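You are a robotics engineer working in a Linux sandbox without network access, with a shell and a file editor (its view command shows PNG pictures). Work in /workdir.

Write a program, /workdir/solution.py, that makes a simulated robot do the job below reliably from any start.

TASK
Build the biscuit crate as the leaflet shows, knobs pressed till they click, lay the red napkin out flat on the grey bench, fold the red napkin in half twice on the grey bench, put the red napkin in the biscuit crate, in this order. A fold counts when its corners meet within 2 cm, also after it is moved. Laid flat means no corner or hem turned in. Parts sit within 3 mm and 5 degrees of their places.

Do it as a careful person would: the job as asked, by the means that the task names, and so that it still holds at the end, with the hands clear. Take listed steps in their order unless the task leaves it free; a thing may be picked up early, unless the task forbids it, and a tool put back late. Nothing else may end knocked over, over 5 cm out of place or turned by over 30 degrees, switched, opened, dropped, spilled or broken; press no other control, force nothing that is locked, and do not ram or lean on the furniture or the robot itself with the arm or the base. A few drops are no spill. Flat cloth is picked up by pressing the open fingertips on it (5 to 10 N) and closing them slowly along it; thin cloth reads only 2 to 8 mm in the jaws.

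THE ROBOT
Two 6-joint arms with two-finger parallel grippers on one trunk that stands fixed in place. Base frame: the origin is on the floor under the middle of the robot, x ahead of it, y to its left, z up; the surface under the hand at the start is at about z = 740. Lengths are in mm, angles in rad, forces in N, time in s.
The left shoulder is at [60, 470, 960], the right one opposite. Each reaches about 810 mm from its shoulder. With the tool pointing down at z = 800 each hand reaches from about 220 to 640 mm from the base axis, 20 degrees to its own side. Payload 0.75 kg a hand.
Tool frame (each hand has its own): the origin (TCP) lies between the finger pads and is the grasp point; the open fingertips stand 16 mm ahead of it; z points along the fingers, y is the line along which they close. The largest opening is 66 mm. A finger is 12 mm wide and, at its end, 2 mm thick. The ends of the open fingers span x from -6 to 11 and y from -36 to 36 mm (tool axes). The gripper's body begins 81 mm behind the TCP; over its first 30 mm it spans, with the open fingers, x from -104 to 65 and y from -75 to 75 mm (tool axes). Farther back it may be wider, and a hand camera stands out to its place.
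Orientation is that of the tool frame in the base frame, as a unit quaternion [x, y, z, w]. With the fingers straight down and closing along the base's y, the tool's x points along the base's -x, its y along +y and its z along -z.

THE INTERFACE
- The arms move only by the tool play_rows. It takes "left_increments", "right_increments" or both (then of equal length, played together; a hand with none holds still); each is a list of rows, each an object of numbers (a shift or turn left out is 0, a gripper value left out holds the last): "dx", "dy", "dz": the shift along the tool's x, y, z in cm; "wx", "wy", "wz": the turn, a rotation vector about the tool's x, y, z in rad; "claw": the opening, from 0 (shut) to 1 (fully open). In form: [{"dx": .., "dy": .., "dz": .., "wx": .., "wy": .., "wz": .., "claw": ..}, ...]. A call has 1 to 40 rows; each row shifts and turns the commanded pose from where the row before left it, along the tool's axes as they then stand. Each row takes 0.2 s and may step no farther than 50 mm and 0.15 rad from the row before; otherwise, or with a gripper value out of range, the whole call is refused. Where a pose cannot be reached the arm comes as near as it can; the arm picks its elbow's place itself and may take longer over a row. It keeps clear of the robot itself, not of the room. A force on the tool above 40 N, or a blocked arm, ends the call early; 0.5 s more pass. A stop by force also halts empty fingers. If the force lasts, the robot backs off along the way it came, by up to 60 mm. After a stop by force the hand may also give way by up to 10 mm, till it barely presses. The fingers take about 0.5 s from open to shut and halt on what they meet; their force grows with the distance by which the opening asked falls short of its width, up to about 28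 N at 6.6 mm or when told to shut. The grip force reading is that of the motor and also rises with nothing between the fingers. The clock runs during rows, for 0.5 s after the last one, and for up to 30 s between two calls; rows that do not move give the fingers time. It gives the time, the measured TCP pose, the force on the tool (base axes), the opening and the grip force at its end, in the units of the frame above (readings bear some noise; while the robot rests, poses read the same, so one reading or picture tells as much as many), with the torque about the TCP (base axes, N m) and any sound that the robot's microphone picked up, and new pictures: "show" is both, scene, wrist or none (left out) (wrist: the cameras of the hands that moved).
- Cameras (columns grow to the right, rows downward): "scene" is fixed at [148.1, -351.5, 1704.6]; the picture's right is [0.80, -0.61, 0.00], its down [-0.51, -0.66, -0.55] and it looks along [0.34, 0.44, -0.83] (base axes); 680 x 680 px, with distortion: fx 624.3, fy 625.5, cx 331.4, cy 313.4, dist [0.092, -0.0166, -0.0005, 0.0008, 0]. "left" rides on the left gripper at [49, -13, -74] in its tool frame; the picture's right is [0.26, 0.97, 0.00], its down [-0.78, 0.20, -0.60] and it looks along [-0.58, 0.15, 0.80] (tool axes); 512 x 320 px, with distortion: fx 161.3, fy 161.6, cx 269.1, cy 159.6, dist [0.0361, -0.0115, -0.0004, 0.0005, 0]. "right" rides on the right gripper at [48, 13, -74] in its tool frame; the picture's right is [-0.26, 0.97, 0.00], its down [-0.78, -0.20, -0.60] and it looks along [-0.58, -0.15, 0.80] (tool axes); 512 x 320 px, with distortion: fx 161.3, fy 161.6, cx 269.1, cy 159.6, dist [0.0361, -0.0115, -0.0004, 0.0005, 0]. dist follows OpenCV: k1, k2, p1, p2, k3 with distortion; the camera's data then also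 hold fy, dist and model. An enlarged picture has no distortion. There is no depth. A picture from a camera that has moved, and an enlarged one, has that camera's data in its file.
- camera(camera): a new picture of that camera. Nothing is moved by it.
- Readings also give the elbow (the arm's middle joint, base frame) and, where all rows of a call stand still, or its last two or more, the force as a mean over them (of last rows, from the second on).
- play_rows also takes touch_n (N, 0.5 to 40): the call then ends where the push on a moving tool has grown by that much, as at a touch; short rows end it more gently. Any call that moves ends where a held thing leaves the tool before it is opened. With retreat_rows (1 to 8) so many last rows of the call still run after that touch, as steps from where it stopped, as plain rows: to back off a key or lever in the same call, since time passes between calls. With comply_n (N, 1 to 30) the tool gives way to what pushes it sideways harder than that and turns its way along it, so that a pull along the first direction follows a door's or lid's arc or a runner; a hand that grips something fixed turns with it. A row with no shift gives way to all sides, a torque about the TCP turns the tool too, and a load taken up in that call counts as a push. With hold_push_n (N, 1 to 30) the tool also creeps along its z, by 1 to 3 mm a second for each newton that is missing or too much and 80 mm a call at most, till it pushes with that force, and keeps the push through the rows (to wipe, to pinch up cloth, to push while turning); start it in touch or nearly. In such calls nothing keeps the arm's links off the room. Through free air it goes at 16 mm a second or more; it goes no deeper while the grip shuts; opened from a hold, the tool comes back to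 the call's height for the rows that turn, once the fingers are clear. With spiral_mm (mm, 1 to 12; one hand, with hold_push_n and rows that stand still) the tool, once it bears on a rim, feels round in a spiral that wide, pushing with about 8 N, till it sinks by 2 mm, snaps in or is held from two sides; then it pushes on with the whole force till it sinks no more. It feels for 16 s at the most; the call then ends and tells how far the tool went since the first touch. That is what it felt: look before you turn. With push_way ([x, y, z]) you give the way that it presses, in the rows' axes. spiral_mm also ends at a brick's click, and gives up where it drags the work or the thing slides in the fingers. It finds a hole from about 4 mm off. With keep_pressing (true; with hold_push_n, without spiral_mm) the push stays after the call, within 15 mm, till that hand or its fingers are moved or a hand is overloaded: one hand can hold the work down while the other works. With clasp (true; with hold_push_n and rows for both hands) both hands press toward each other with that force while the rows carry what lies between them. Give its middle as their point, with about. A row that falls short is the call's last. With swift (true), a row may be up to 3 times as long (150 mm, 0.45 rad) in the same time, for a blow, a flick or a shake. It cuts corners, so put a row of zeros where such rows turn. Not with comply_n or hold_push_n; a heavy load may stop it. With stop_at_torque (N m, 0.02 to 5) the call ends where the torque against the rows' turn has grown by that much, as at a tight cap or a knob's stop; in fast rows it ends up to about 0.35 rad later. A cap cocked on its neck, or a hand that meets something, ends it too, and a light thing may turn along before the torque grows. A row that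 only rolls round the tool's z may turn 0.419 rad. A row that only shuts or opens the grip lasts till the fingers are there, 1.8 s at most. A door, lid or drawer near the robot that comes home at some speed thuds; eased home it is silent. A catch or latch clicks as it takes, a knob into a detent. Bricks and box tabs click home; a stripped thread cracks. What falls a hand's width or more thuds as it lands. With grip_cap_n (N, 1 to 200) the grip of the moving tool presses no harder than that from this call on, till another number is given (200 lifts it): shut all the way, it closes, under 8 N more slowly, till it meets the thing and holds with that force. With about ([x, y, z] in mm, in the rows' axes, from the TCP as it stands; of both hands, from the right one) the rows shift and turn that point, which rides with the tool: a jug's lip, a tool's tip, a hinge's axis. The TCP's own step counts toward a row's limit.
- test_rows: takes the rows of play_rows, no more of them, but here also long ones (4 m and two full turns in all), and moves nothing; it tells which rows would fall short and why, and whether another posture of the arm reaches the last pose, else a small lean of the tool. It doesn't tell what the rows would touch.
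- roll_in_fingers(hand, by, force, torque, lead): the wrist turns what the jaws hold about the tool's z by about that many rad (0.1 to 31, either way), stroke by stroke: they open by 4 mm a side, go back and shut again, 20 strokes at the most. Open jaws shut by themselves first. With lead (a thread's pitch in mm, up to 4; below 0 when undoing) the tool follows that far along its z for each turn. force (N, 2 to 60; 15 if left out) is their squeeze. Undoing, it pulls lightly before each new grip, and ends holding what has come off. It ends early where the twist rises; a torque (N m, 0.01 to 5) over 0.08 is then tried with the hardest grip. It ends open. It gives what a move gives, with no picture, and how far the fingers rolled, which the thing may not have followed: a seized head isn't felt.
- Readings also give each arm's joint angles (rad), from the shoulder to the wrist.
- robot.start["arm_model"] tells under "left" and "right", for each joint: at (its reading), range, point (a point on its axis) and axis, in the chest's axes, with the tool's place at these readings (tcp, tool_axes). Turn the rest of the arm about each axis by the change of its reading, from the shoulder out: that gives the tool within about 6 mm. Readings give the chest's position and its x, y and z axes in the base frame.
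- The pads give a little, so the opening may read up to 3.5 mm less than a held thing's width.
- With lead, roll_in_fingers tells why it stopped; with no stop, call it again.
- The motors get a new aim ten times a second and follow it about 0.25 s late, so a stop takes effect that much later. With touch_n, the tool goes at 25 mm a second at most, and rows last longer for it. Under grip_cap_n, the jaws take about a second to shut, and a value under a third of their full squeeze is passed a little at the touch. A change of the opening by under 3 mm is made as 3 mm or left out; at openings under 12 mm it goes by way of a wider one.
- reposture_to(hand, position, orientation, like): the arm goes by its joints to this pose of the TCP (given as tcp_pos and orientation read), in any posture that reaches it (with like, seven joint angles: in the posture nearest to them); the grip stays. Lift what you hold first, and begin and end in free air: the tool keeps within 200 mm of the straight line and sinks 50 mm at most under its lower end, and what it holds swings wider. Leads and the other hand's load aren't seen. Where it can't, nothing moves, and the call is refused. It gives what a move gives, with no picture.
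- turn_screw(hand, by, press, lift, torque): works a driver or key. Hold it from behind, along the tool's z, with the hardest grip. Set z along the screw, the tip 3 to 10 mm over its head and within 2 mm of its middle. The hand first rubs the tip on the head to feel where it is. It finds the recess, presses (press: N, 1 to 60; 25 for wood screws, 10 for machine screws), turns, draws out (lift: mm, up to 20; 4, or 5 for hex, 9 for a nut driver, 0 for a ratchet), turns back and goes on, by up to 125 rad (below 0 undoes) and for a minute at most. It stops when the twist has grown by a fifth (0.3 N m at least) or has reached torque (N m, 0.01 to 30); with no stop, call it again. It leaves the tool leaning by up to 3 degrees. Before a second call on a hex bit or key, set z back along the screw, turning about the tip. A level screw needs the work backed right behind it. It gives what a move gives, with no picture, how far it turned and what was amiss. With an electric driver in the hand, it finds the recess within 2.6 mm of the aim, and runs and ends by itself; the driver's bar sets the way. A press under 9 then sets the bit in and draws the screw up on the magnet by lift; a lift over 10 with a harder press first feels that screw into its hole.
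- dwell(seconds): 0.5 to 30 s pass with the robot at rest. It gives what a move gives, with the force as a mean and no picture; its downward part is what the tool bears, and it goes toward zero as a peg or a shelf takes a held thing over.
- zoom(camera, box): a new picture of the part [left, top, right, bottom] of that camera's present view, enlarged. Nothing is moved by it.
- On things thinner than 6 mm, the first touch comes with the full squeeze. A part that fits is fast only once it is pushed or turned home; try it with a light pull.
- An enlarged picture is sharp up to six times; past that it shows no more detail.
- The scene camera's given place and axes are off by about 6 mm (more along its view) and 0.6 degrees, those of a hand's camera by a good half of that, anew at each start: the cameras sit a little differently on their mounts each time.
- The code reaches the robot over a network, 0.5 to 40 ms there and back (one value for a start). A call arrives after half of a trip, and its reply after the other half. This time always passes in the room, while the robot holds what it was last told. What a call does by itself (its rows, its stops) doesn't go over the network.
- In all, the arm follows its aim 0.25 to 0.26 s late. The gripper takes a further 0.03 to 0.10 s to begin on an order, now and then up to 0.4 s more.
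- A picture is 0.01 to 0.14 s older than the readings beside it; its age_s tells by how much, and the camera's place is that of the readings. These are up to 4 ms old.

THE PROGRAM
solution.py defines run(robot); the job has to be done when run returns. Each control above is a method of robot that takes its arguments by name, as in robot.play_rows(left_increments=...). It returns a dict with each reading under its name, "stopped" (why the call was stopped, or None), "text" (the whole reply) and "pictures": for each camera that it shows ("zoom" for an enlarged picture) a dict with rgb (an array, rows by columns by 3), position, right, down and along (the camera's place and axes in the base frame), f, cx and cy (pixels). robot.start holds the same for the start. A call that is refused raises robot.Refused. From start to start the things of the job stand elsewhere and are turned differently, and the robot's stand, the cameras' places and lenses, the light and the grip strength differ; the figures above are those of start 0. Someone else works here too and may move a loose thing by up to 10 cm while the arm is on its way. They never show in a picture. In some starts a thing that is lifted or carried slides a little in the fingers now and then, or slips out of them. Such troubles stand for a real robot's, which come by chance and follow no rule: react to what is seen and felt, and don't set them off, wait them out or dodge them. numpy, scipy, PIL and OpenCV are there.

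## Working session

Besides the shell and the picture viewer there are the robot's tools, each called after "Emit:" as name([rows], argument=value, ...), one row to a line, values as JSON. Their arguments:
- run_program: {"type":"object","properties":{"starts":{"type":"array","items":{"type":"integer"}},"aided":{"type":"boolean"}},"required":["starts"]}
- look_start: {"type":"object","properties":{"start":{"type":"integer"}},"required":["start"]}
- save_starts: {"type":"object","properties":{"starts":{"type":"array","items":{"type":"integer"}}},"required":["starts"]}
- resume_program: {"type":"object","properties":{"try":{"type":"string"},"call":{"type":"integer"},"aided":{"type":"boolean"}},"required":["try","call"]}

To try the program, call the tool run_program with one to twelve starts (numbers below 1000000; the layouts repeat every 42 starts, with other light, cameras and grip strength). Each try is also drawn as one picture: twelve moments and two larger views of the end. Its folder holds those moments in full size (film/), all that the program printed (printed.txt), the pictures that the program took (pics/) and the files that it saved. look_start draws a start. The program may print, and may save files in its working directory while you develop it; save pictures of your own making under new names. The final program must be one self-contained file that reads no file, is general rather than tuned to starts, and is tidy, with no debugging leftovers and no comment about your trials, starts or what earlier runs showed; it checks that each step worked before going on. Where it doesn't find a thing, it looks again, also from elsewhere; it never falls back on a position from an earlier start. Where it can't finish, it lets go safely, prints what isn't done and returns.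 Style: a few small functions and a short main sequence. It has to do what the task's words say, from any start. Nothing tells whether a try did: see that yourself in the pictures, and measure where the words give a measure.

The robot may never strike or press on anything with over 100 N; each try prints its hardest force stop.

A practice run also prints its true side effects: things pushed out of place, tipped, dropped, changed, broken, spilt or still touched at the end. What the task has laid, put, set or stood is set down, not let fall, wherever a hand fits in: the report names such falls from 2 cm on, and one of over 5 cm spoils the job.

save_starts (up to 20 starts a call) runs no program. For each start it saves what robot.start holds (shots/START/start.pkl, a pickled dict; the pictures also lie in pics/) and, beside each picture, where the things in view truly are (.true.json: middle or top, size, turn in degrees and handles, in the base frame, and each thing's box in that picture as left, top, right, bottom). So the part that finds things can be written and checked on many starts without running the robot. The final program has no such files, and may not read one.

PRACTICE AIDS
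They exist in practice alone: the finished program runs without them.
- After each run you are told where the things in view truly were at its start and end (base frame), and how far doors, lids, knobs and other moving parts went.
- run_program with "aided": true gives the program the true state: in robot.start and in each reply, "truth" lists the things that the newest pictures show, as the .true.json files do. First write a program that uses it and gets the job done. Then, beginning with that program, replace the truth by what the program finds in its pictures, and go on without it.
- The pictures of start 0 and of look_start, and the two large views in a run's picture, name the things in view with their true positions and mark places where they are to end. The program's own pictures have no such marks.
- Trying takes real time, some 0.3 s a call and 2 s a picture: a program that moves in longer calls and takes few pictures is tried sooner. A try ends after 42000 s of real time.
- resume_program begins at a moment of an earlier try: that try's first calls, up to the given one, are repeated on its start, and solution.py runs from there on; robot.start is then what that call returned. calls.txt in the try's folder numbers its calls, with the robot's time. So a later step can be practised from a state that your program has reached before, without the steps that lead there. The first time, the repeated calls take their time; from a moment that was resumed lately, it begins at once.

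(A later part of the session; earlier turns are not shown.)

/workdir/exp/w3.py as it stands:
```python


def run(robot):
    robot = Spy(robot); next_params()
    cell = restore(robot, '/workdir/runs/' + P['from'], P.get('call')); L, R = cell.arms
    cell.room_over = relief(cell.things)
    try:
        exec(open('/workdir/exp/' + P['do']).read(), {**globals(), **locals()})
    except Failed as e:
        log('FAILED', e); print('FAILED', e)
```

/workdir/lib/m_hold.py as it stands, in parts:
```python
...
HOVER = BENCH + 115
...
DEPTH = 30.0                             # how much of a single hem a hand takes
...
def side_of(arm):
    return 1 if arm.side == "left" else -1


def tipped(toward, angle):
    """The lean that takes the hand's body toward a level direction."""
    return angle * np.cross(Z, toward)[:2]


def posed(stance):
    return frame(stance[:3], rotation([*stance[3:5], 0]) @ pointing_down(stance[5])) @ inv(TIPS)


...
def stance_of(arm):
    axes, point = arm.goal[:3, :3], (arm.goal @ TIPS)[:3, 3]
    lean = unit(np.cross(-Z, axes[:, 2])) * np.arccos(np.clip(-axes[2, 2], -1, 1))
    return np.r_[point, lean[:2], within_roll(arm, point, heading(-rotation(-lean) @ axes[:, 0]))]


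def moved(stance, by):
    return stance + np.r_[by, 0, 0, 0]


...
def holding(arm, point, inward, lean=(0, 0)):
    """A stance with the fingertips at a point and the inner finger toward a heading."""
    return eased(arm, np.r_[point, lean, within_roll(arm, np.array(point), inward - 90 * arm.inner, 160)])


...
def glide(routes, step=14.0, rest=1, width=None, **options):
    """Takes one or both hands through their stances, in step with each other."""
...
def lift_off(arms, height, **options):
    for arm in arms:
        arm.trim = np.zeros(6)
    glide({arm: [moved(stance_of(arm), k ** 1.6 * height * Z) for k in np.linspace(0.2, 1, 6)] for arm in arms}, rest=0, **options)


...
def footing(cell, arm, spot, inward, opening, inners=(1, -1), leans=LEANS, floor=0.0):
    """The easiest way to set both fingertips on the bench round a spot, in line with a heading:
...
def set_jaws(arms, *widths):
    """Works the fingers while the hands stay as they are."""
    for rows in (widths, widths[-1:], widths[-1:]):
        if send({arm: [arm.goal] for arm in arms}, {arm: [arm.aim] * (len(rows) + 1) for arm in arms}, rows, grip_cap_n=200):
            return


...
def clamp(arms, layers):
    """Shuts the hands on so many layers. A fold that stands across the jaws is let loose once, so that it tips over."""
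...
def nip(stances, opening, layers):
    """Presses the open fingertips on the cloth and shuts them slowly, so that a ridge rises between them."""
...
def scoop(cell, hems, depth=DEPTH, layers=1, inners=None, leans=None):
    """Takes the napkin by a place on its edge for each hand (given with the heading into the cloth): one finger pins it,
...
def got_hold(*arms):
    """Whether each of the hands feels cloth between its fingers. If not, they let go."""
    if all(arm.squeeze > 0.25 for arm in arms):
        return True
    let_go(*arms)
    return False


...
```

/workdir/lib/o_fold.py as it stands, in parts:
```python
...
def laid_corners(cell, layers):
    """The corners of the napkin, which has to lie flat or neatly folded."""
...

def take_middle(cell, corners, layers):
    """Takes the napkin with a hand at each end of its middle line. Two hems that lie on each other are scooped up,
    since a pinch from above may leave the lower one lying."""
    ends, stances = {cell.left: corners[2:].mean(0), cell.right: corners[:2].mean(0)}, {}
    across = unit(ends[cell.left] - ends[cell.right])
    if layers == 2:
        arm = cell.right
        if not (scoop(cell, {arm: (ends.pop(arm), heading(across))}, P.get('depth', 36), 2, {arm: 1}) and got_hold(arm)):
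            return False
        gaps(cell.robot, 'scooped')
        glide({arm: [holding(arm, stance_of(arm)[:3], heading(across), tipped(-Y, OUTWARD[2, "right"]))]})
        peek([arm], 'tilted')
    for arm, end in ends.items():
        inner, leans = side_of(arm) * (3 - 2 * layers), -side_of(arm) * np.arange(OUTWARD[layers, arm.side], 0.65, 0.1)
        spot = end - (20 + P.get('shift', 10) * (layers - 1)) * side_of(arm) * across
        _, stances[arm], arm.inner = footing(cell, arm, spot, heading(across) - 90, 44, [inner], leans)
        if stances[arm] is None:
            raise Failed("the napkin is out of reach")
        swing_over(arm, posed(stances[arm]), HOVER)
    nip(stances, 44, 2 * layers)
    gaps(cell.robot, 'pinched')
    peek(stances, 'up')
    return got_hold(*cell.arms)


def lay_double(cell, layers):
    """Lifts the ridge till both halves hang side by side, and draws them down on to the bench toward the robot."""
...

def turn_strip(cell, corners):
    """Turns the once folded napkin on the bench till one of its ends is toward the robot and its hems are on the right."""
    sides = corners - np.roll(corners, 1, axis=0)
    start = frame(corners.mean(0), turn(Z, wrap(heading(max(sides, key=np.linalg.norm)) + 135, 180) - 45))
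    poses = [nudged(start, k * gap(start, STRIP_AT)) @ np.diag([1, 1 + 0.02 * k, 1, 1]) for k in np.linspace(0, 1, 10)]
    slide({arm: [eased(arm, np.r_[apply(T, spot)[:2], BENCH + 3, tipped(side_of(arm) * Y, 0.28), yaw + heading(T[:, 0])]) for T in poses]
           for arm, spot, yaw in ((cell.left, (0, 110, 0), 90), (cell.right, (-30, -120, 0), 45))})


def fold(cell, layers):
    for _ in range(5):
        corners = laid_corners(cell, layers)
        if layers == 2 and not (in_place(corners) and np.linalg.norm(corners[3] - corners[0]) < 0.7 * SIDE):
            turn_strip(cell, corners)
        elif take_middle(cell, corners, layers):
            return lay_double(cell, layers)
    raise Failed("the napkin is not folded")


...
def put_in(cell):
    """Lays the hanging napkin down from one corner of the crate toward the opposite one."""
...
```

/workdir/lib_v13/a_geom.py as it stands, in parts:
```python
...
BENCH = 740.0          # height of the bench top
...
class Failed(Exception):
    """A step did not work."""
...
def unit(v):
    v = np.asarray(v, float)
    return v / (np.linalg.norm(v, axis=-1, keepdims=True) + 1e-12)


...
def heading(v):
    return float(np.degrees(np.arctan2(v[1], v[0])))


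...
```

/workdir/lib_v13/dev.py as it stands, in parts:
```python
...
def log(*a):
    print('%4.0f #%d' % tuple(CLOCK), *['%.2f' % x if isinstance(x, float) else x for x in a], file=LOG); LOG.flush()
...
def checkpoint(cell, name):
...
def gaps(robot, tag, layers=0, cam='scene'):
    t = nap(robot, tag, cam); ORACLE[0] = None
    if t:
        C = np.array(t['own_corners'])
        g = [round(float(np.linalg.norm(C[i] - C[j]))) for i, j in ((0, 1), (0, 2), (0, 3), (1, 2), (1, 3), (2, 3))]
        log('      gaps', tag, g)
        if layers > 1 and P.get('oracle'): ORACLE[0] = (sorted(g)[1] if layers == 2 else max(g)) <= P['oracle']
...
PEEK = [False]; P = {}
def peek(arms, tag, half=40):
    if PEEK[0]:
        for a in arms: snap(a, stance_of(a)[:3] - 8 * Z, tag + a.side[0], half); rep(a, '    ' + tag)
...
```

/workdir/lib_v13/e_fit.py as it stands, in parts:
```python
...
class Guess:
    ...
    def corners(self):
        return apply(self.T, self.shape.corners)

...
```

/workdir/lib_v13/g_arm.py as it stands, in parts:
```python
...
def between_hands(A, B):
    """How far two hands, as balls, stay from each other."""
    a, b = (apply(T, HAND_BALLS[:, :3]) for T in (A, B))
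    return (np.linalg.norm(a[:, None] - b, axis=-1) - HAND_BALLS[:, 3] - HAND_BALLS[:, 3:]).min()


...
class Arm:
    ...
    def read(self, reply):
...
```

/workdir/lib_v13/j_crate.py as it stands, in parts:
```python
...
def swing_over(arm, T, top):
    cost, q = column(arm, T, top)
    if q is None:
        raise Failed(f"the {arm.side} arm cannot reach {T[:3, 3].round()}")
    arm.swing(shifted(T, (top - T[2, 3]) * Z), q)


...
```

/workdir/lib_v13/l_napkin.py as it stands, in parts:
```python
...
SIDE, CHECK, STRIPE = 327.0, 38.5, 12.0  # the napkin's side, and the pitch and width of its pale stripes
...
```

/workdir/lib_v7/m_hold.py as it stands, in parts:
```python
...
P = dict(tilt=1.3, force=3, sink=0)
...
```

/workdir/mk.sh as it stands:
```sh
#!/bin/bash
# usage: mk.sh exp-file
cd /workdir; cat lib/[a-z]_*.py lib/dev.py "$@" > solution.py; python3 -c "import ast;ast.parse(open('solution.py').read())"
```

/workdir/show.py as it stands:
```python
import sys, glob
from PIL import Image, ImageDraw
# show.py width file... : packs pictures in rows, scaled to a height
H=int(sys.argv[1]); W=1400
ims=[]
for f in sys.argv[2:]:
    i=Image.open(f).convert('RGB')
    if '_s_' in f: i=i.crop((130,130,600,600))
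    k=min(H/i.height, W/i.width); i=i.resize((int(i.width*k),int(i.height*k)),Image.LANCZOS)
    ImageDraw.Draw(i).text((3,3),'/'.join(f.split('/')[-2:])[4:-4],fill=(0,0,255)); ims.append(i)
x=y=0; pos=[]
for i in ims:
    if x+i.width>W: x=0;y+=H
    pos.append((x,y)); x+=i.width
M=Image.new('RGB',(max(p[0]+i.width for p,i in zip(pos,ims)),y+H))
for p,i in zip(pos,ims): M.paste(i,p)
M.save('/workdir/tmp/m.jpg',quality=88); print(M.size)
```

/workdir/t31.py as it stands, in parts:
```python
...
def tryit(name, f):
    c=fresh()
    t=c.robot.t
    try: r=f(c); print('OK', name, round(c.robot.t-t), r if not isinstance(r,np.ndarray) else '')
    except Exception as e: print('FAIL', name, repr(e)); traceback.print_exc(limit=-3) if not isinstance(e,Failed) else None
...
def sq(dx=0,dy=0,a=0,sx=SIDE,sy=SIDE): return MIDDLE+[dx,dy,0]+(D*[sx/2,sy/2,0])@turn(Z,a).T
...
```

```bash
cd /workdir; cat > t33.py <<'E'
exec(open('t31.py').read().split("for far in (0,1)")[0])
def f1(c,d):
    assert take_middle(c,sq(*d),1); lay_double(c,1)
for d in ((0,0,0),(39,39,13),(-39,-39,13)):
    tryit(('fold1',d), lambda c: f1(c,d))
def f2(c,d):
    assert take_middle(c,sq(*d,sy=SIDE/2),2); s=[stance_of(a).round(2) for a in c.arms]; b=between_hands(c.left.goal,c.right.goal); lay_double(c,2); return s,round(b)
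for d in ((0,15,0),(0,-15,0),(39,39,13),(39,-39,-13),(-39,39,-13),(-39,-39,13),(39,39,-13),(39,-39,13)):
    tryit(('fold2',d), lambda c: f2(c,d))
E
python3 t33.py
```

```text
OK ('fold1', (0, 0, 0)) 33 None
OK ('fold1', (39, 39, 13)) 33 None
OK ('fold1', (-39, -39, 13)) 34 None
OK ('fold2', (0, 15, 0)) 53 ([array([450.  ,  66.75, 758.12,  -0.3 ,  -0.  ,  90.  ]), array([450.  , -46.25, 738.57,   0.59,  -0.04,  -0.  ])], 44)
OK ('fold2', (0, -15, 0)) 53 ([array([450.  ,  36.75, 757.31,  -0.3 ,  -0.  ,  90.  ]), array([450.  , -76.25, 738.74,   0.55,  -0.  ,  -0.  ])], 40)
OK ('fold2', (39, 39, 13)) 53 ([array([477.36,  89.42, 758.13,  -0.29,  -0.07, 103.  ]), array([502.78, -20.68, 744.45,   0.72,  -0.17,  13.  ])], 52)
OK ('fold2', (39, -39, -13)) 53 ([array([500.64,  11.42, 758.97,  -0.58,   0.13,  77.  ]), array([475.22, -98.68, 738.62,   0.59,  -0.04, -13.  ])], 74)
OK ('fold2', (-39, 39, -13)) 54 ([array([422.64,  89.42, 759.19,  -0.29,   0.07,  77.  ]), array([397.22, -20.68, 738.33,   0.55,  -0.  , -13.  ])], 40)
OK ('fold2', (-39, -39, 13)) 54 ([array([399.36,  11.42, 758.06,  -0.29,  -0.07, 103.  ]), array([424.78, -98.68, 739.48,   0.55,  -0.  ,  13.  ])], 39)
OK ('fold2', (39, 39, -13)) 54 ([array([500.64,  89.42, 756.91,  -0.29,   0.07,  77.  ]), array([475.22, -20.68, 744.27,   0.59,  -0.04, -13.  ])], 43)
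OK ('fold2', (39, -39, 13)) 53 ([array([477.36,  11.42, 760.87,  -0.39,  -0.09, 103.  ]), array([502.78, -98.68, 738.24,   0.55,  -0.  ,  13.  ])], 50)
```

```bash
cd /workdir; cat > exp/d_f2.py <<'E'
PEEK[0] = True
fold(cell, 2); checkpoint(cell, 'twice')
if P.get('way'): put_in(cell); log('STOWED')
else: laid_corners(cell, 4)
E
echo '[{"from":"101_start13/once725.pkl","call":743,"do":"d_f2.py","oracle":24,"way":"B"}]' > tmp/params.json; ./mk.sh exp/w3.py; ls runs | tail -5; cat runs/101_start13/calls.txt | sed -n 740,746p | cut -c1-150
```

```text
101_start34
101_start38
101_start4
101_start7
101_start9
740 973.4 s reposture_to
741 975.5 s reposture_to
742 975.5 s zoom
743 975.6 s camera
744 978.0 s reposture_to
745 980.2 s reposture_to
746 982.4 s play_rows
```

Emit:
resume_program(try="101_start13", call=743, aided=true)

```text
start 13: the program ran to its end; ended at 1055 s after 51 calls; force stops 0; side effects: none; picture: runs/102_start13/film.png
truly, at the start (base frame, mm): crate base middle [464.0, 87.0, 779.0], turned -101.0 degrees; green fir side middle [499.0, 437.0, 773.0], turned 0.0 degrees; red star side middle [499.0, 402.0, 773.0], turned 0.0 degrees; cream arched side middle [499.0, 367.0, 784.0], turned 0.0 degrees; green fir side middle [500.0, 332.0, 773.0], turned 0.0 degrees; handle rail middle [499.0, 518.0, 781.0], turned 0.0 degrees; handle rail middle [499.0, 475.0, 781.0], turned 0.0 degrees; red corner knob middle [296.0, 506.0, 751.0], turned -63.0 degrees; red corner knob middle [282.0, 429.0, 751.0], turned -5.0 degrees; red corner knob middle [377.0, 285.0, 751.0], turned -68.0 degrees; red corner knob middle [286.0, 331.0, 751.0], turned 159.0 degrees; red napkin middle [483.0, -229.0, 757.0], its own corners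 [[441.0, -255.0, 740.0], [388.0, -229.0, 757.0], [434.0, -199.0, 771.0], [572.0, -304.0, 741.0]], 25% lying open; grey bench top [645.0, 30.0, 740.0], turned 90.0 degrees; biscuit crate top [464.0, 87.0, 749.0], turned -101.0 degrees; crate parts board middle [474.0, 422.0, 750.0], turned -90.0 degrees
truly, at the end (base frame, mm): crate base middle [370.0, -406.0, 779.0], turned -93.0 degrees; green fir side middle [364.0, -521.0, 775.0], turned 177.0 degrees; red star side middle [255.0, -401.0, 775.0], turned -93.0 degrees; cream arched side middle [485.0, -410.0, 786.0], turned 87.0 degrees; green fir side middle [375.0, -291.0, 775.0], turned -3.0 degrees; handle rail middle [364.0, -521.0, 821.0], turned 177.0 degrees; handle rail middle [375.0, -291.0, 822.0], turned -3.0 degrees; red corner knob middle [249.0, -515.0, 823.0], turned 47.0 degrees; red corner knob middle [490.0, -296.0, 823.0], turned 63.0 degrees; red corner knob middle [479.0, -526.0, 823.0], turned -50.0 degrees; red corner knob middle [260.0, -286.0, 823.0], turned 121.0 degrees; red napkin middle [406.0, -23.0, 747.0], its own corners [[494.0, -105.0, 741.0], [414.0, -108.0, 741.0], [451.0, -122.0, 741.0], [490.0, -65.0, 741.0]], 29% lying open; grey bench top [645.0, 30.0, 740.0], turned 90.0 degrees; crate parts board middle [474.0, 422.0, 750.0], turned -90.0 degrees
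FAILED the napkin is not neatly folded
```

```bash
cd /workdir; cat runs/102_start13/log.txt | cut -c1-220; ls runs/102_start13
```

```text
   0 #0 PARAMS {'from': '101_start13/once725.pkl', 'call': 743, 'do': 'd_f2.py', 'oracle': 24, 'way': 'B'}
 978 #744    TRUTH crate base [ 370. -406.  779.]
 978 #744    TRUTH green fir side [ 364. -521.  775.]
 978 #744    TRUTH green fir side [ 375. -291.  775.]
 978 #744    TRUTH red star side [ 255. -401.  775.]
 978 #744    TRUTH crate parts board [474. 422. 750.]
 978 #744    TRUTH cream arched side [ 485. -410.  786.]
 980 #748    NAP laid2 [[619, -71, 742], [290, -78, 754], [283, -84, 741], [617, -69, 741]] 0.50 757.00
 980 #748       gaps laid2 [329, 336, 3, 16, 327, 334]
 980 #748 NEAT 2 [ 5.5  7.4 11.2 15.2] squares 33 regular 32 [ 4.7  4.8  5.1  5.1  5.9 11.8]
 980 #748   plan right 0.18 [455.1 -58.4 742.8   0.   -0.2   3.3] 1
 984 #751   edges (array([455.7, -69.4, 741. ]), 93.33054080532231) [455.7 -68.9 741. ]
 984 #751   plan right 0.18 [455.1 -57.9 742.8   0.   -0.2   3.3] 1
 997 #757   straddle [ 0.9  1.3 -0.1  1.9]
1000 #758    STOP play_rows stopped in row 9 (right hand): the held thing left the tool; the commanded pose is now the measured one
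1002 #760    STOP play_rows stopped in row 1 (right hand): the held thing left the tool; the commanded pose is now the measured one
1003 #761   clamp [(3.0, 1.9)]
1006 #762   SCOOPED 36 [3.0] [2.6] [2.0]
1006 #763     up r p [457.3 -53.9 779.5] err [-0.8 -2.  -3.1] [-0.5  0.4  0.1] F [-2.1 -1.8 -6.4] w 2.60
1006 #764    NAP scooped [[608, -89, 742], [317, -110, 757], [315, -121, 741], [607, -85, 741]] 0.47 780.00
1006 #764       gaps scooped [292, 295, 4, 20, 292, 294]
1008 #766     tilted r p [459.7 -60.1 775.1] err [-1.  -1.2 -4.9] [-0.5  0.1 -0.2] F [2.4 2.2 3.4] w 2.60
1025 #773   clamp [(7.3, 5.9)]
1025 #773   JAM left 7.30
1027 #774    STOP play_rows stopped in row 2 (left hand): the held thing left the tool; the commanded pose is now the measured one
1031 #776   PINCHED [2.6] [3.6] [5.5]
1031 #777    NAP pinched [[607, -74, 742], [309, -89, 755], [306, -97, 741], [606, -72, 741]] 0.44 783.00
1031 #777       gaps pinched [299, 302, 2, 16, 298, 301]
1031 #778     up l p [444.3  78.5 782.8] err [-1.2  1.2 -3.7] [0.4 0.3 0.2] F [ 7.4 -8.1 -5.7] w 3.60
1037 #781    NAP hung [[586, -124, 802], [498, -107, 820], [531, -113, 798], [542, -80, 760]] 0.11 943.00
1037 #781       gaps hung [91, 56, 75, 40, 79, 52]
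1044 #783    NAP down [[494, -104, 741], [414, -108, 741], [450, -122, 741], [489, -64, 741]] 0.28 776.00
1044 #783       gaps down [80, 48, 40, 39, 87, 70]
1044 #784     down l p [347.7  69.3 769.3] err [-0.5  1.  -1.7] [0.3 0.3 0.2] F [ 6.8 -9.4 -4.8] w 4.00
1044 #785     down r p [350.3 -71.2 771.7] err [1.3 1.1 3.7] [-0.1 -0.4 -0.4] F [2.7 1.6 3.9] w 2.60
1046 #787     open l p [341.3  69.5 772.1] err [ 1.   1.1 -2. ] [0.1 0.1 0.1] F [ 5.7 -9.3 -5.2] w 23.80
1046 #788     open r p [348.3 -81.9 768.8] err [-0.7  1.2 -2.1] [-0.3 -0.1 -0.2] F [ 5.2  6.  -8. ] w 23.80
1049 #790    NAP out [[494, -105, 741], [414, -108, 741], [451, -122, 741], [490, -65, 741]] 0.29 771.00
1049 #790       gaps out [80, 46, 40, 40, 87, 69]
1049 #790 CHECKPOINT twice
1055 #794    NAP laid4 [[494, -105, 741], [414, -108, 741], [451, -122, 741], [490, -65, 741]] 0.29 771.00
1055 #794       gaps laid4 [80, 46, 40, 40, 87, 69]
1055 #794 NEAT 4 [-0.3 13.9 17.8 18.7] squares 19 regular 17 [ 5.2  5.5  8.1  8.6  9.9 16.3]
1055 #794 FAILED the napkin is not neatly folded
calls.txt
film
film.png
log.txt
p0763_upr.jpg
p0766_tiltedr.jpg
p0778_upl.jpg
p0784_downl.jpg
p0785_downr.jpg
p0787_openl.jpg
p0788_openr.jpg
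pics
printed.txt
solution.py
twice790.pkl
v0747_look.jpg
v0747_look.pkl
v0751_look.jpg
v0751_look.pkl
v0793_look.jpg
v0793_look.pkl
```

```bash
cd /workdir; python3 show.py 330 runs/102_start13/{v0747_look,p0763_upr,p0766_tiltedr,p0778_upl,p0784_downl,p0785_downr,p0788_openr,v0793_look}.jpg; ls runs/102_start13/film runs/102_start13/pics
```

```text
(1386, 990)
runs/102_start13/film:
00_0s.png
01_46s.png
02_106s.png
03_147s.png
04_228s.png
05_349s.png
06_542s.png
07_705s.png
08_874s.png
09_976s.png
10_1037s.png
11_1055s.png

runs/102_start13/pics:
801_scene.json
801_scene.png
805_zoom.json
805_zoom.png
806_scene.json
806_scene.png
809_zoom.json
809_zoom.png
821_zoom.json
821_zoom.png
822_scene.json
822_scene.png
824_zoom.json
824_zoom.png
835_scene.json
835_scene.png
836_zoom.json
836_zoom.png
839_scene.json
839_scene.png
841_scene.json
841_scene.png
842_zoom.json
842_zoom.png
843_zoom.json
843_zoom.png
845_zoom.json
845_zoom.png
846_zoom.json
846_zoom.png
848_scene.json
848_scene.png
851_zoom.json
851_zoom.png
852_scene.json
852_scene.png
```

View /workdir/tmp/m.jpg

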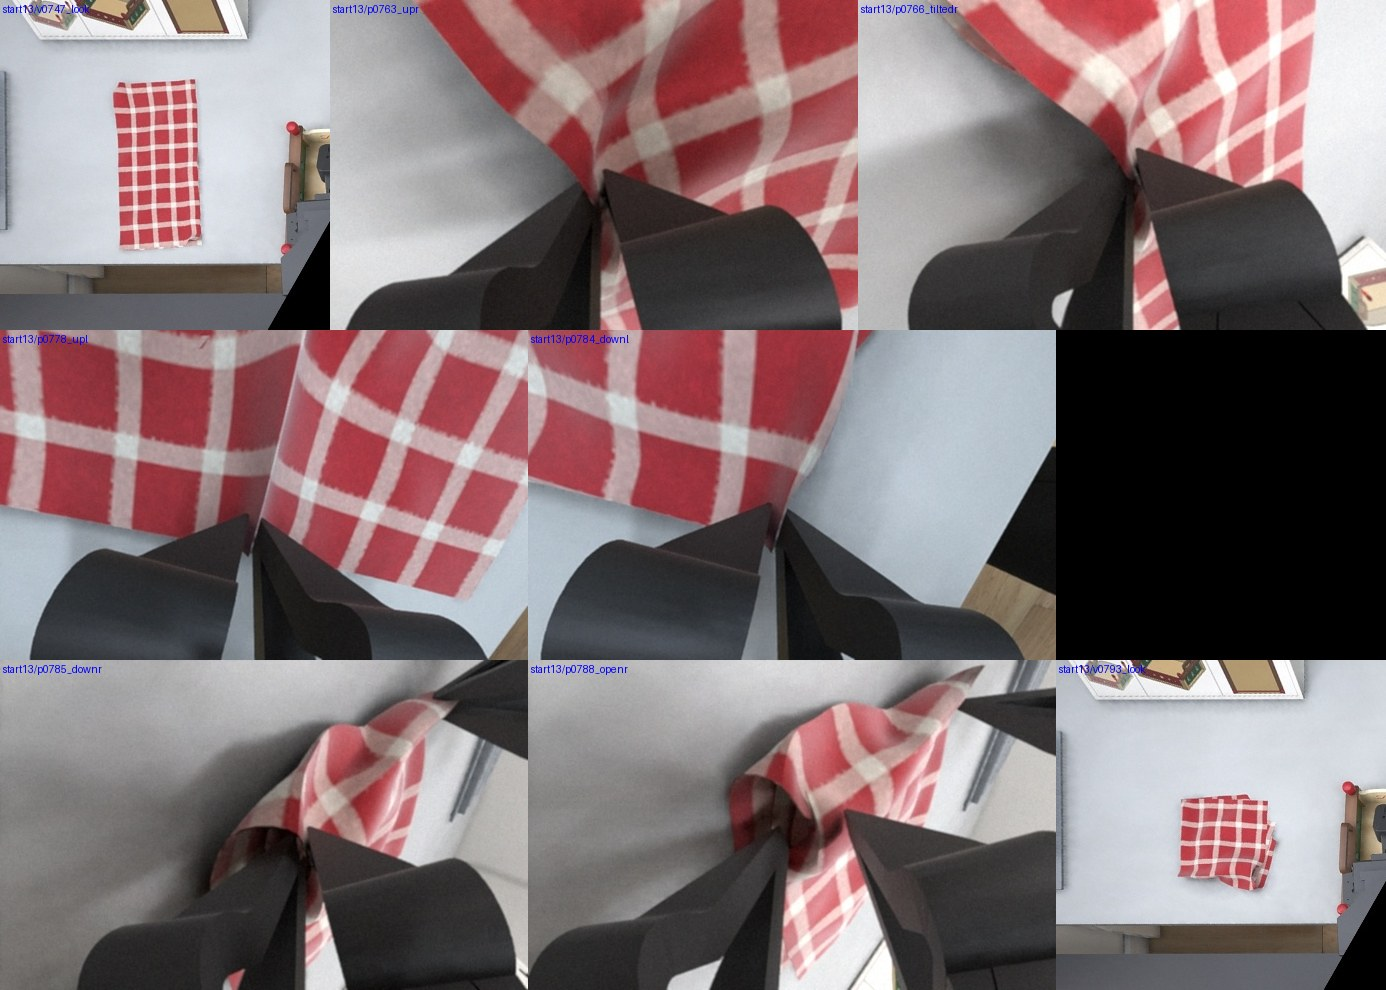

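View /workdir/runs/102_start13/film.png

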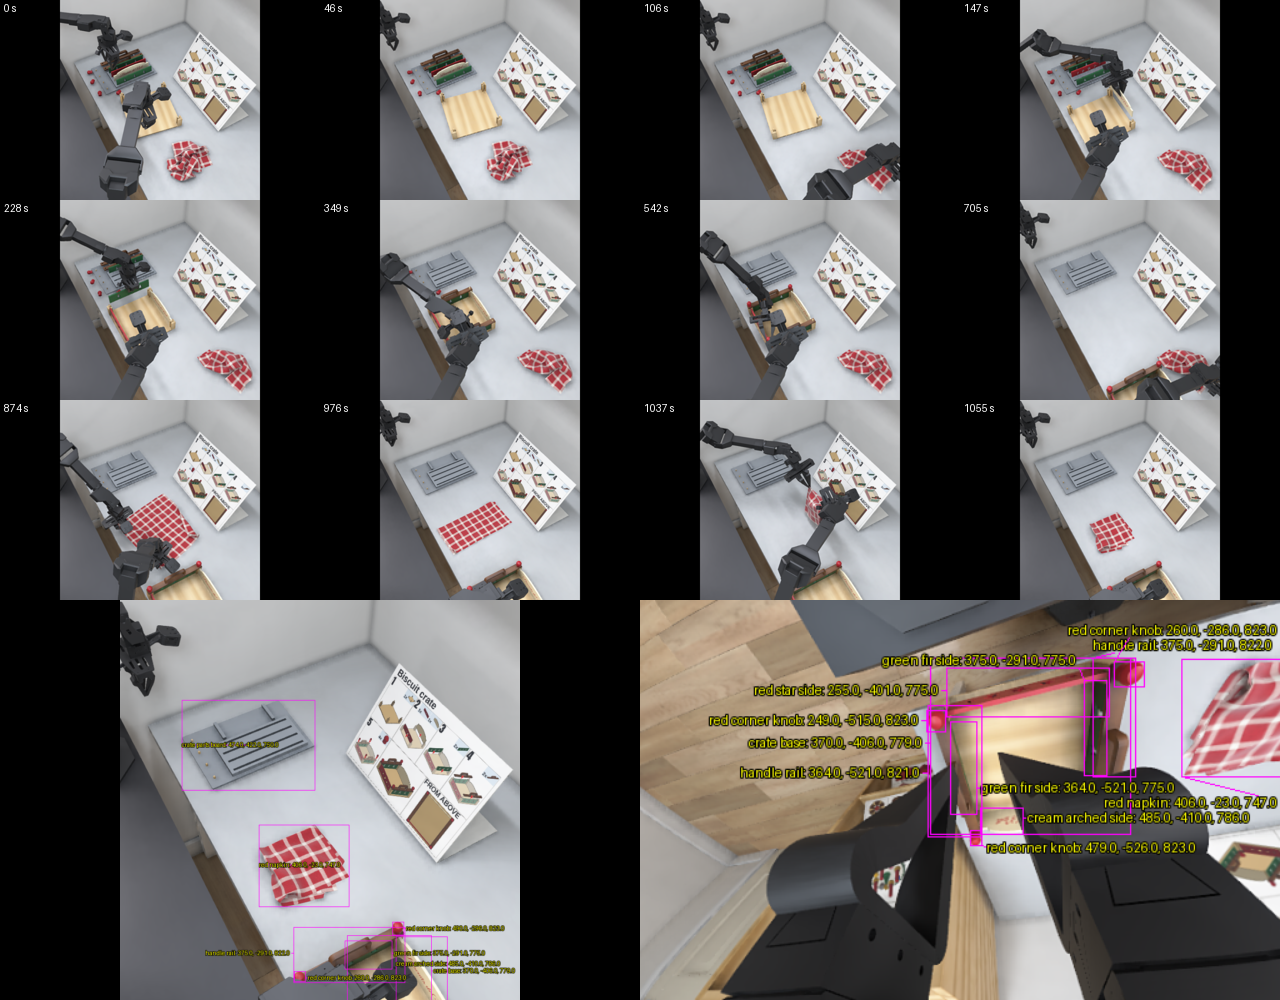

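```bash
cd /workdir; python3 - <<'E'
import re
s=open('lib/o_fold.py').read()
a=s.index('def take_middle'); b=s.index('def turn_strip')
s=s[:a]+'''def astride(cell, arm, spot, across, layers, opening):
    """Brings a hand over a spot, with a finger on each side of the line on which the napkin is to be folded. Gives its stance there."""
    inner, leans = side_of(arm) * (3 - 2 * layers), -side_of(arm) * np.arange(0.2 * layers - 0.1, 0.65, 0.1)
    _, stance, arm.inner = footing(cell, arm, spot, heading(across) - 90, opening, [inner], leans)
    if stance is None:
        raise Failed("the napkin is out of reach")
    swing_over(arm, posed(stance), HOVER)
    return stance


def pinch_middle(cell, corners):
    """Pinches up a ridge across the middle of the open napkin, with a hand at each end of it."""
    ends = corners[2:].mean(0), corners[:2].mean(0)
    across = unit(ends[0] - ends[1])
    nip({arm: astride(cell, arm, end - 20 * side_of(arm) * across, across, 1, 44) for arm, end in zip(cell.arms, ends)}, 44, 2)
    gaps(cell.robot, 'pinched')
    peek(cell.arms, 'up')
    return got_hold(*cell.arms)


def raise_middle(cell, corners):
    """Gets a ridge across the middle of the once folded napkin into the hands. A pinch from above may leave the lower hem lying,
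    so the right hand first scoops both hems up, and then takes the ridge that this leaves standing."""
    left, right = cell.arms
    hems, width = corners[:2].mean(0), corners[2:].mean(0) - corners[:2].mean(0)
    across = unit(width)
    if not (scoop(cell, {right: (hems, heading(across))}, DEPTH, 2, {right: 1}) and got_hold(right)):
        return False
    gaps(cell.robot, 'scooped')
    held = stance_of(right)[:3]
    glide({right: [holding(right, held, heading(across), tipped(-across, 0.5))]})
    nip({left: astride(cell, left, held + width - (DEPTH + 25) * across, across, 2, 44)}, 44, 4)
    gaps(cell.robot, 'pinched')
    glide({arm: [moved(stance_of(arm), P.get('up', (5, 20))[arm is right] * Z)] for arm in cell.arms}, 6)
    gaps(cell.robot, 'raised')
    peek(cell.arms, 'up')
    glide({right: [moved(stance_of(right), -k * across) for k in (6, 40)]}, 6, 0, 30, grip_cap_n=200)
    gaps(cell.robot, 'loose')
    peek([right], 'loose', 70)
    stance = astride(cell, right, held + (P.get('inset', 15) - DEPTH) * across, across, 2, 60)
    glide({right: [moved(stance, 55 * Z)]}, 14, 0, P.get('opening', 60))
    peek([right], 'over', 70)
    glide({right: [moved(stance, P.get('over', 12) * Z)]}, 8, 2)
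    peek([right], 'astride', 50)
    set_jaws([right], *np.arange(54, 12, -6))
    clamp([right], 4)
    lift_off([right], 20, grip_cap_n=14)
    log('  RETAKEN', right.width, right.squeeze)
    gaps(cell.robot, 'retaken')
    peek([right], 'retaken')
    return got_hold(*cell.arms)


def lay_double(cell, layers):
    """Lifts the ridge till both halves hang side by side, and draws them down on to the bench toward the robot."""
    starts = {arm: stance_of(arm) for arm in cell.arms}
    span = np.linalg.norm(np.subtract(*starts.values())[:2])
    lean = lambda arm, k: tipped(side_of(arm) * Y, 0.2 * layers - 0.1) + tipped(-X, k * P.get('lean', 0.5 if layers == 1 else 0.12))
    route = lambda *stops: {arm: [holding(arm, [x, side_of(arm) * span / 2, BENCH + up], 0, lean(arm, k)) for x, up, k in stops] for arm in starts}
    glide({arm: [moved(start, (BENCH + 170 - start[2]) * Z)] for arm, start in starts.items()}, 12, 0)
    glide(route((560, 190, 0)), 14, 4)
    gaps(cell.robot, 'hung')
    peek(cell.arms, 'hung', 110)
    glide(route((545, 150, 0), (490, 110, 0.3), (430, 55, 0.7), (385, 26, 1), (350, 17, 1)), 10, 2)
    gaps(cell.robot, 'down')
    peek(cell.arms, 'down')
    glide({arm: [moved(stance_of(arm), [-8, 0, 3])] for arm in cell.arms}, 3, 2, 24, grip_cap_n=200)
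    glide({arm: [moved(stance_of(arm), [-22, 0, 18]), moved(stance_of(arm), [-22, 0, 90])] for arm in cell.arms}, 10)
    gaps(cell.robot, 'out')


'''+s[b:]
s=s.replace('elif take_middle(cell, corners, layers):','elif (pinch_middle if layers == 1 else raise_middle)(cell, corners):')
s=re.sub(r'OUTWARD = .*\n','',s)
open('lib/o_fold.py','w').write(s)
E
sed -i 's/take_middle(c,sq(\*d),1)/pinch_middle(c,sq(*d))/; s/take_middle(c,sq(\*d,sy=SIDE\/2),2)/raise_middle(c,sq(*d,sy=SIDE\/2))/' t33.py; python3 t33.py; grep -n "def swing_over" -A14 lib/*.py; grep -n "def column" -A14 lib/*.py
echo '[{"from":"101_start13/once725.pkl","call":743,"do":"d_f2.py","oracle":24,"way":"B"}]' > tmp/params.json; ./mk.sh exp/w3.py
```

```text
OK ('fold1', (0, 0, 0)) 33 None
OK ('fold1', (39, 39, 13)) 33 None
OK ('fold1', (-39, -39, 13)) 34 None
OK ('fold2', (0, 15, 0)) 65 ([array([450.  ,  57.75, 762.88,  -0.3 ,  -0.  ,  90.  ]), array([450.  , -65.75, 775.5 ,   0.3 ,  -0.  , -90.  ])], 41)
OK ('fold2', (0, -15, 0)) 66 ([array([450.  ,  27.75, 762.05,  -0.3 ,  -0.  ,  90.  ]), array([450.  , -95.75, 775.5 ,   0.3 ,  -0.  , -90.  ])], 41)
OK ('fold2', (39, 39, 13)) 65 ([array([479.38,  80.65, 762.85,  -0.29,  -0.07, 103.  ]), array([507.16, -39.68, 776.5 ,   0.49,   0.11, -77.  ])], 63)
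OK ('fold2', (39, -39, -13)) 65 ([array([498.62,   2.65, 763.81,  -0.58,   0.13,  77.  ]), array([ 470.84, -117.68,  775.5 ,    0.29,   -0.07, -103.  ])], 74)
OK ('fold2', (-39, 39, -13)) 66 ([array([420.62,  80.65, 764.02,  -0.29,   0.07,  77.  ]), array([ 392.84,  -39.68,  775.5 ,    0.29,   -0.07, -103.  ])], 41)
OK ('fold2', (-39, -39, 13)) 66 ([array([401.38,   2.65, 762.74,  -0.29,  -0.07, 103.  ]), array([ 429.16, -117.68,  775.5 ,    0.29,    0.07,  -77.  ])], 41)
OK ('fold2', (39, 39, -13)) 65 ([array([498.62,  80.65, 761.76,  -0.29,   0.07,  77.  ]), array([ 470.84,  -39.68,  775.5 ,    0.29,   -0.07, -103.  ])], 41)
OK ('fold2', (39, -39, 13)) 65 ([array([479.38,   2.65, 766.52,  -0.49,  -0.11, 103.  ]), array([ 507.16, -117.68,  775.5 ,    0.29,    0.07,  -77.  ])], 63)
lib/j_crate.py:23:def swing_over(arm, T, top):
lib/j_crate.py-24-    cost, q = column(arm, T, top)
lib/j_crate.py-25-    if q is None:
lib/j_crate.py-26-        raise Failed(f"the {arm.side} arm cannot reach {T[:3, 3].round()}")
lib/j_crate.py-27-    arm.swing(shifted(T, (top - T[2, 3]) * Z), q)
lib/j_crate.py-28-
lib/j_crate.py-29-
lib/j_crate.py-30-def grip_height(part):
lib/j_crate.py-31-    return 32.0 if part.shape is RAIL else part.shape.corners[:, 2].max() - 14
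lib/j_crate.py-32-
lib/j_crate.py-33-
lib/j_crate.py-34-def wall_holds(part):
lib/j_crate.py-35-    """The ways to hold a side or a rail in its middle, leaning along it, each with a cost."""
lib/j_crate.py-36-    return [((lean / 18) ** 2, frame(grip_height(part) * Z, turn(Y, lean) @ pointing_down(flip)) @ frame(-3 * X))
lib/j_crate.py-37-            for flip in (0, 180) for lean in range(-40, 41, 5)]
lib/j_crate.py:16:def column(arm, T, top):
lib/j_crate.py-17-    """The strain of going straight down to T from the height top, and the posture up there."""
lib/j_crate.py-18-    start = arm.posture(T)
lib/j_crate.py-19-    postures = None if start is None else arm.postures(line(T, shifted(T, (top - T[2, 3]) * Z), step=45), start)
lib/j_crate.py-20-    return (np.inf, None) if postures is None else (max(map(strain, [start] + postures)), postures[-1])
lib/j_crate.py-21-
lib/j_crate.py-22-
lib/j_crate.py-23-def swing_over(arm, T, top):
lib/j_crate.py-24-    cost, q = column(arm, T, top)
lib/j_crate.py-25-    if q is None:
lib/j_crate.py-26-        raise Failed(f"the {arm.side} arm cannot reach {T[:3, 3].round()}")
lib/j_crate.py-27-    arm.swing(shifted(T, (top - T[2, 3]) * Z), q)
lib/j_crate.py-28-
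lib/j_crate.py-29-
lib/j_crate.py-30-def grip_height(part):
```

Emit:
resume_program(try="101_start13", call=743, aided=true)

```text
start 13: the program ran to its end; ended at 1055 s after 54 calls; force stops 0; side effects: none; picture: runs/103_start13/film.png
truly, at the start (base frame, mm): crate base middle [464.0, 87.0, 779.0], turned -101.0 degrees; green fir side middle [499.0, 437.0, 773.0], turned 0.0 degrees; red star side middle [499.0, 402.0, 773.0], turned 0.0 degrees; cream arched side middle [499.0, 367.0, 784.0], turned 0.0 degrees; green fir side middle [500.0, 332.0, 773.0], turned 0.0 degrees; handle rail middle [499.0, 518.0, 781.0], turned 0.0 degrees; handle rail middle [499.0, 475.0, 781.0], turned 0.0 degrees; red corner knob middle [296.0, 506.0, 751.0], turned -63.0 degrees; red corner knob middle [282.0, 429.0, 751.0], turned -5.0 degrees; red corner knob middle [377.0, 285.0, 751.0], turned -68.0 degrees; red corner knob middle [286.0, 331.0, 751.0], turned 159.0 degrees; red napkin middle [483.0, -229.0, 757.0], its own corners [[441.0, -255.0, 740.0], [388.0, -229.0, 757.0], [434.0, -199.0, 771.0], [572.0, -304.0, 741.0]], 25% lying open; grey bench top [645.0, 30.0, 740.0], turned 90.0 degrees; biscuit crate top [464.0, 87.0, 749.0], turned -101.0 degrees; crate parts board middle [474.0, 422.0, 750.0], turned -90.0 degrees
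truly, at the end (base frame, mm): crate base middle [370.0, -406.0, 779.0], turned -93.0 degrees; green fir side middle [364.0, -521.0, 775.0], turned 177.0 degrees; red star side middle [255.0, -401.0, 775.0], turned -93.0 degrees; cream arched side middle [485.0, -410.0, 786.0], turned 87.0 degrees; green fir side middle [375.0, -291.0, 775.0], turned -3.0 degrees; handle rail middle [364.0, -521.0, 821.0], turned 177.0 degrees; handle rail middle [375.0, -291.0, 822.0], turned -3.0 degrees; red corner knob middle [249.0, -515.0, 823.0], turned 47.0 degrees; red corner knob middle [490.0, -296.0, 823.0], turned 63.0 degrees; red corner knob middle [479.0, -526.0, 823.0], turned -50.0 degrees; red corner knob middle [260.0, -286.0, 823.0], turned 121.0 degrees; red napkin middle [451.0, -21.0, 747.0], its own corners [[596.0, -79.0, 742.0], [374.0, -132.0, 754.0], [331.0, -134.0, 741.0], [605.0, -65.0, 741.0]], 43% lying open; grey bench top [645.0, 30.0, 740.0], turned 90.0 degrees; biscuit crate top [370.0, -406.0, 749.0], turned -93.0 degrees; crate parts board middle [474.0, 422.0, 750.0], turned -90.0 degrees
FAILED the napkin is not neatly folded
```

```bash
cd /workdir; d=$(ls -d runs/* | tail -1); d=$(ls -dt runs/*/ | head -1); echo $d; grep -v TRUTH $d/log.txt | cut -c1-200; ls $d
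```

```text
runs/103_start13/
   0 #0 PARAMS {'from': '101_start13/once725.pkl', 'call': 743, 'do': 'd_f2.py', 'oracle': 24, 'way': 'B'}
 980 #748    NAP laid2 [[619, -71, 742], [290, -78, 754], [283, -84, 741], [617, -69, 741]] 0.50 757.00
 980 #748       gaps laid2 [329, 336, 3, 16, 327, 334]
 980 #748 NEAT 2 [ 5.5  7.4 11.2 15.2] squares 33 regular 32 [ 4.6  4.8  5.1  5.1  5.9 11.9]
 980 #748   plan right 0.18 [455.2 -61.4 742.8   0.   -0.2   3.3] 1
 984 #751   edges (array([455.7, -69.4, 741. ]), 93.33054106481762) [455.7 -68.9 741. ]
 984 #751   plan right 0.18 [455.2 -60.9 742.8   0.   -0.2   3.3] 1
 997 #757   straddle [ 1.   1.3 -0.1  2. ]
1002 #759    STOP play_rows stopped in row 1 (right hand): the held thing left the tool; the commanded pose is now the measured one
1003 #760   clamp [(2.6, 1.4)]
1005 #761   SCOOPED 30.00 [2.6] [2.6] [1.1]
1005 #762     up r p [455.9 -58.9 777.7] err [-1.4 -1.8 -5. ] [-0.3  0.3 -0.1] F [ 0.   0.  -6.4] w 2.60
1005 #763    NAP scooped [[604, -90, 741], [326, -113, 755], [309, -122, 741], [605, -85, 741]] 0.46 789.00
1005 #763       gaps scooped [279, 297, 5, 24, 281, 298]
1027 #771   clamp [(7.9, 3.6)]
1027 #771   JAM left 7.90
1031 #773   PINCHED [3.3] [3.0] [0.1]
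1031 #774    NAP pinched [[603, -69, 742], [327, -109, 754], [302, -110, 741], [604, -64, 741]] 0.43 782.00
1031 #774       gaps pinched [279, 304, 5, 28, 281, 305]
1032 #776    NAP raised [[601, -71, 742], [338, -117, 755], [311, -118, 741], [601, -67, 741]] 0.42 805.00
1032 #776       gaps raised [267, 294, 4, 30, 268, 294]
1032 #777     up l p [447.1  66.4 791.3] err [-1.9 -0.7 -0.3] [ 0.2  0.1 -0.1] F [ 0.1 -0.8 -6.1] w 3.00
1032 #778     up r p [459.4 -66.4 794.5] err [-1.  -3.1 -5.9] [-0.6  0.8 -0.1] F [ 5.3  4.8 -6.1] w 2.60
1034 #780    NAP loose [[602, -71, 742], [339, -118, 754], [311, -118, 741], [602, -66, 741]] 0.44 782.00
1034 #780       gaps loose [267, 295, 5, 31, 268, 296]
1034 #781     loose r p [ 462.2 -104.4  796.4] err [-0.5 -1.1 -4. ] [-0.1  0.2 -0.1] F [11.8  7.7 -6. ] w 29.70
1038 #784     over r p [456.4 -80.5 813.1] err [-1.1 -1.3  0.4] [-0.2  0.1 -0.2] F [3.4 1.4 4. ] w 59.70
1040 #786     astride r p [456.8 -79.1 768.4] err [-0.7  0.1 -1.3] [-0.2  0.  -0. ] F [2.8 0.8 3.5] w 59.70
1046 #788   clamp [(3.3, 2.6)]
1047 #789   RETAKEN 3.30 2.40
1047 #790    NAP retaken [[595, -80, 741], [375, -131, 755], [330, -134, 741], [605, -65, 741]] 0.43 801.00
1047 #790       gaps retaken [226, 270, 18, 47, 240, 284]
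1047 #791     retaken r p [453.1 -81.7 783.8] err [-4.4 -2.5 -5.9] [-0.7  0.9  0.7] F [-0.2  1.1 -6.2] w 3.30
1054 #797    NAP laid2 [[596, -79, 742], [374, -132, 754], [331, -134, 741], [605, -65, 741]] 0.43 796.00
1054 #797       gaps laid2 [229, 271, 17, 45, 241, 283]
1054 #797 NEAT 2 [ -5.8  15.4 -39.9 -19.8] squares 30 regular 8 [17.7 17.9 18.8 19.3 19.6 24.8]
1054 #797 FAILED the napkin is not neatly folded
calls.txt
film
film.png
log.txt
p0762_upr.jpg
p0777_upl.jpg
p0778_upr.jpg
p0781_looser.jpg
p0784_overr.jpg
p0786_astrider.jpg
p0791_retakenr.jpg
pics
printed.txt
solution.py
v0747_look.jpg
v0747_look.pkl
v0751_look.jpg
v0751_look.pkl
v0796_look.jpg
v0796_look.pkl
```

```bash
cd /workdir; python3 show.py 330 runs/103_start13/{p0762_upr,p0777_upl,p0778_upr,p0781_looser,p0784_overr,p0786_astrider,p0791_retakenr,v0796_look}.jpg
```

```text
(1056, 1320)
```

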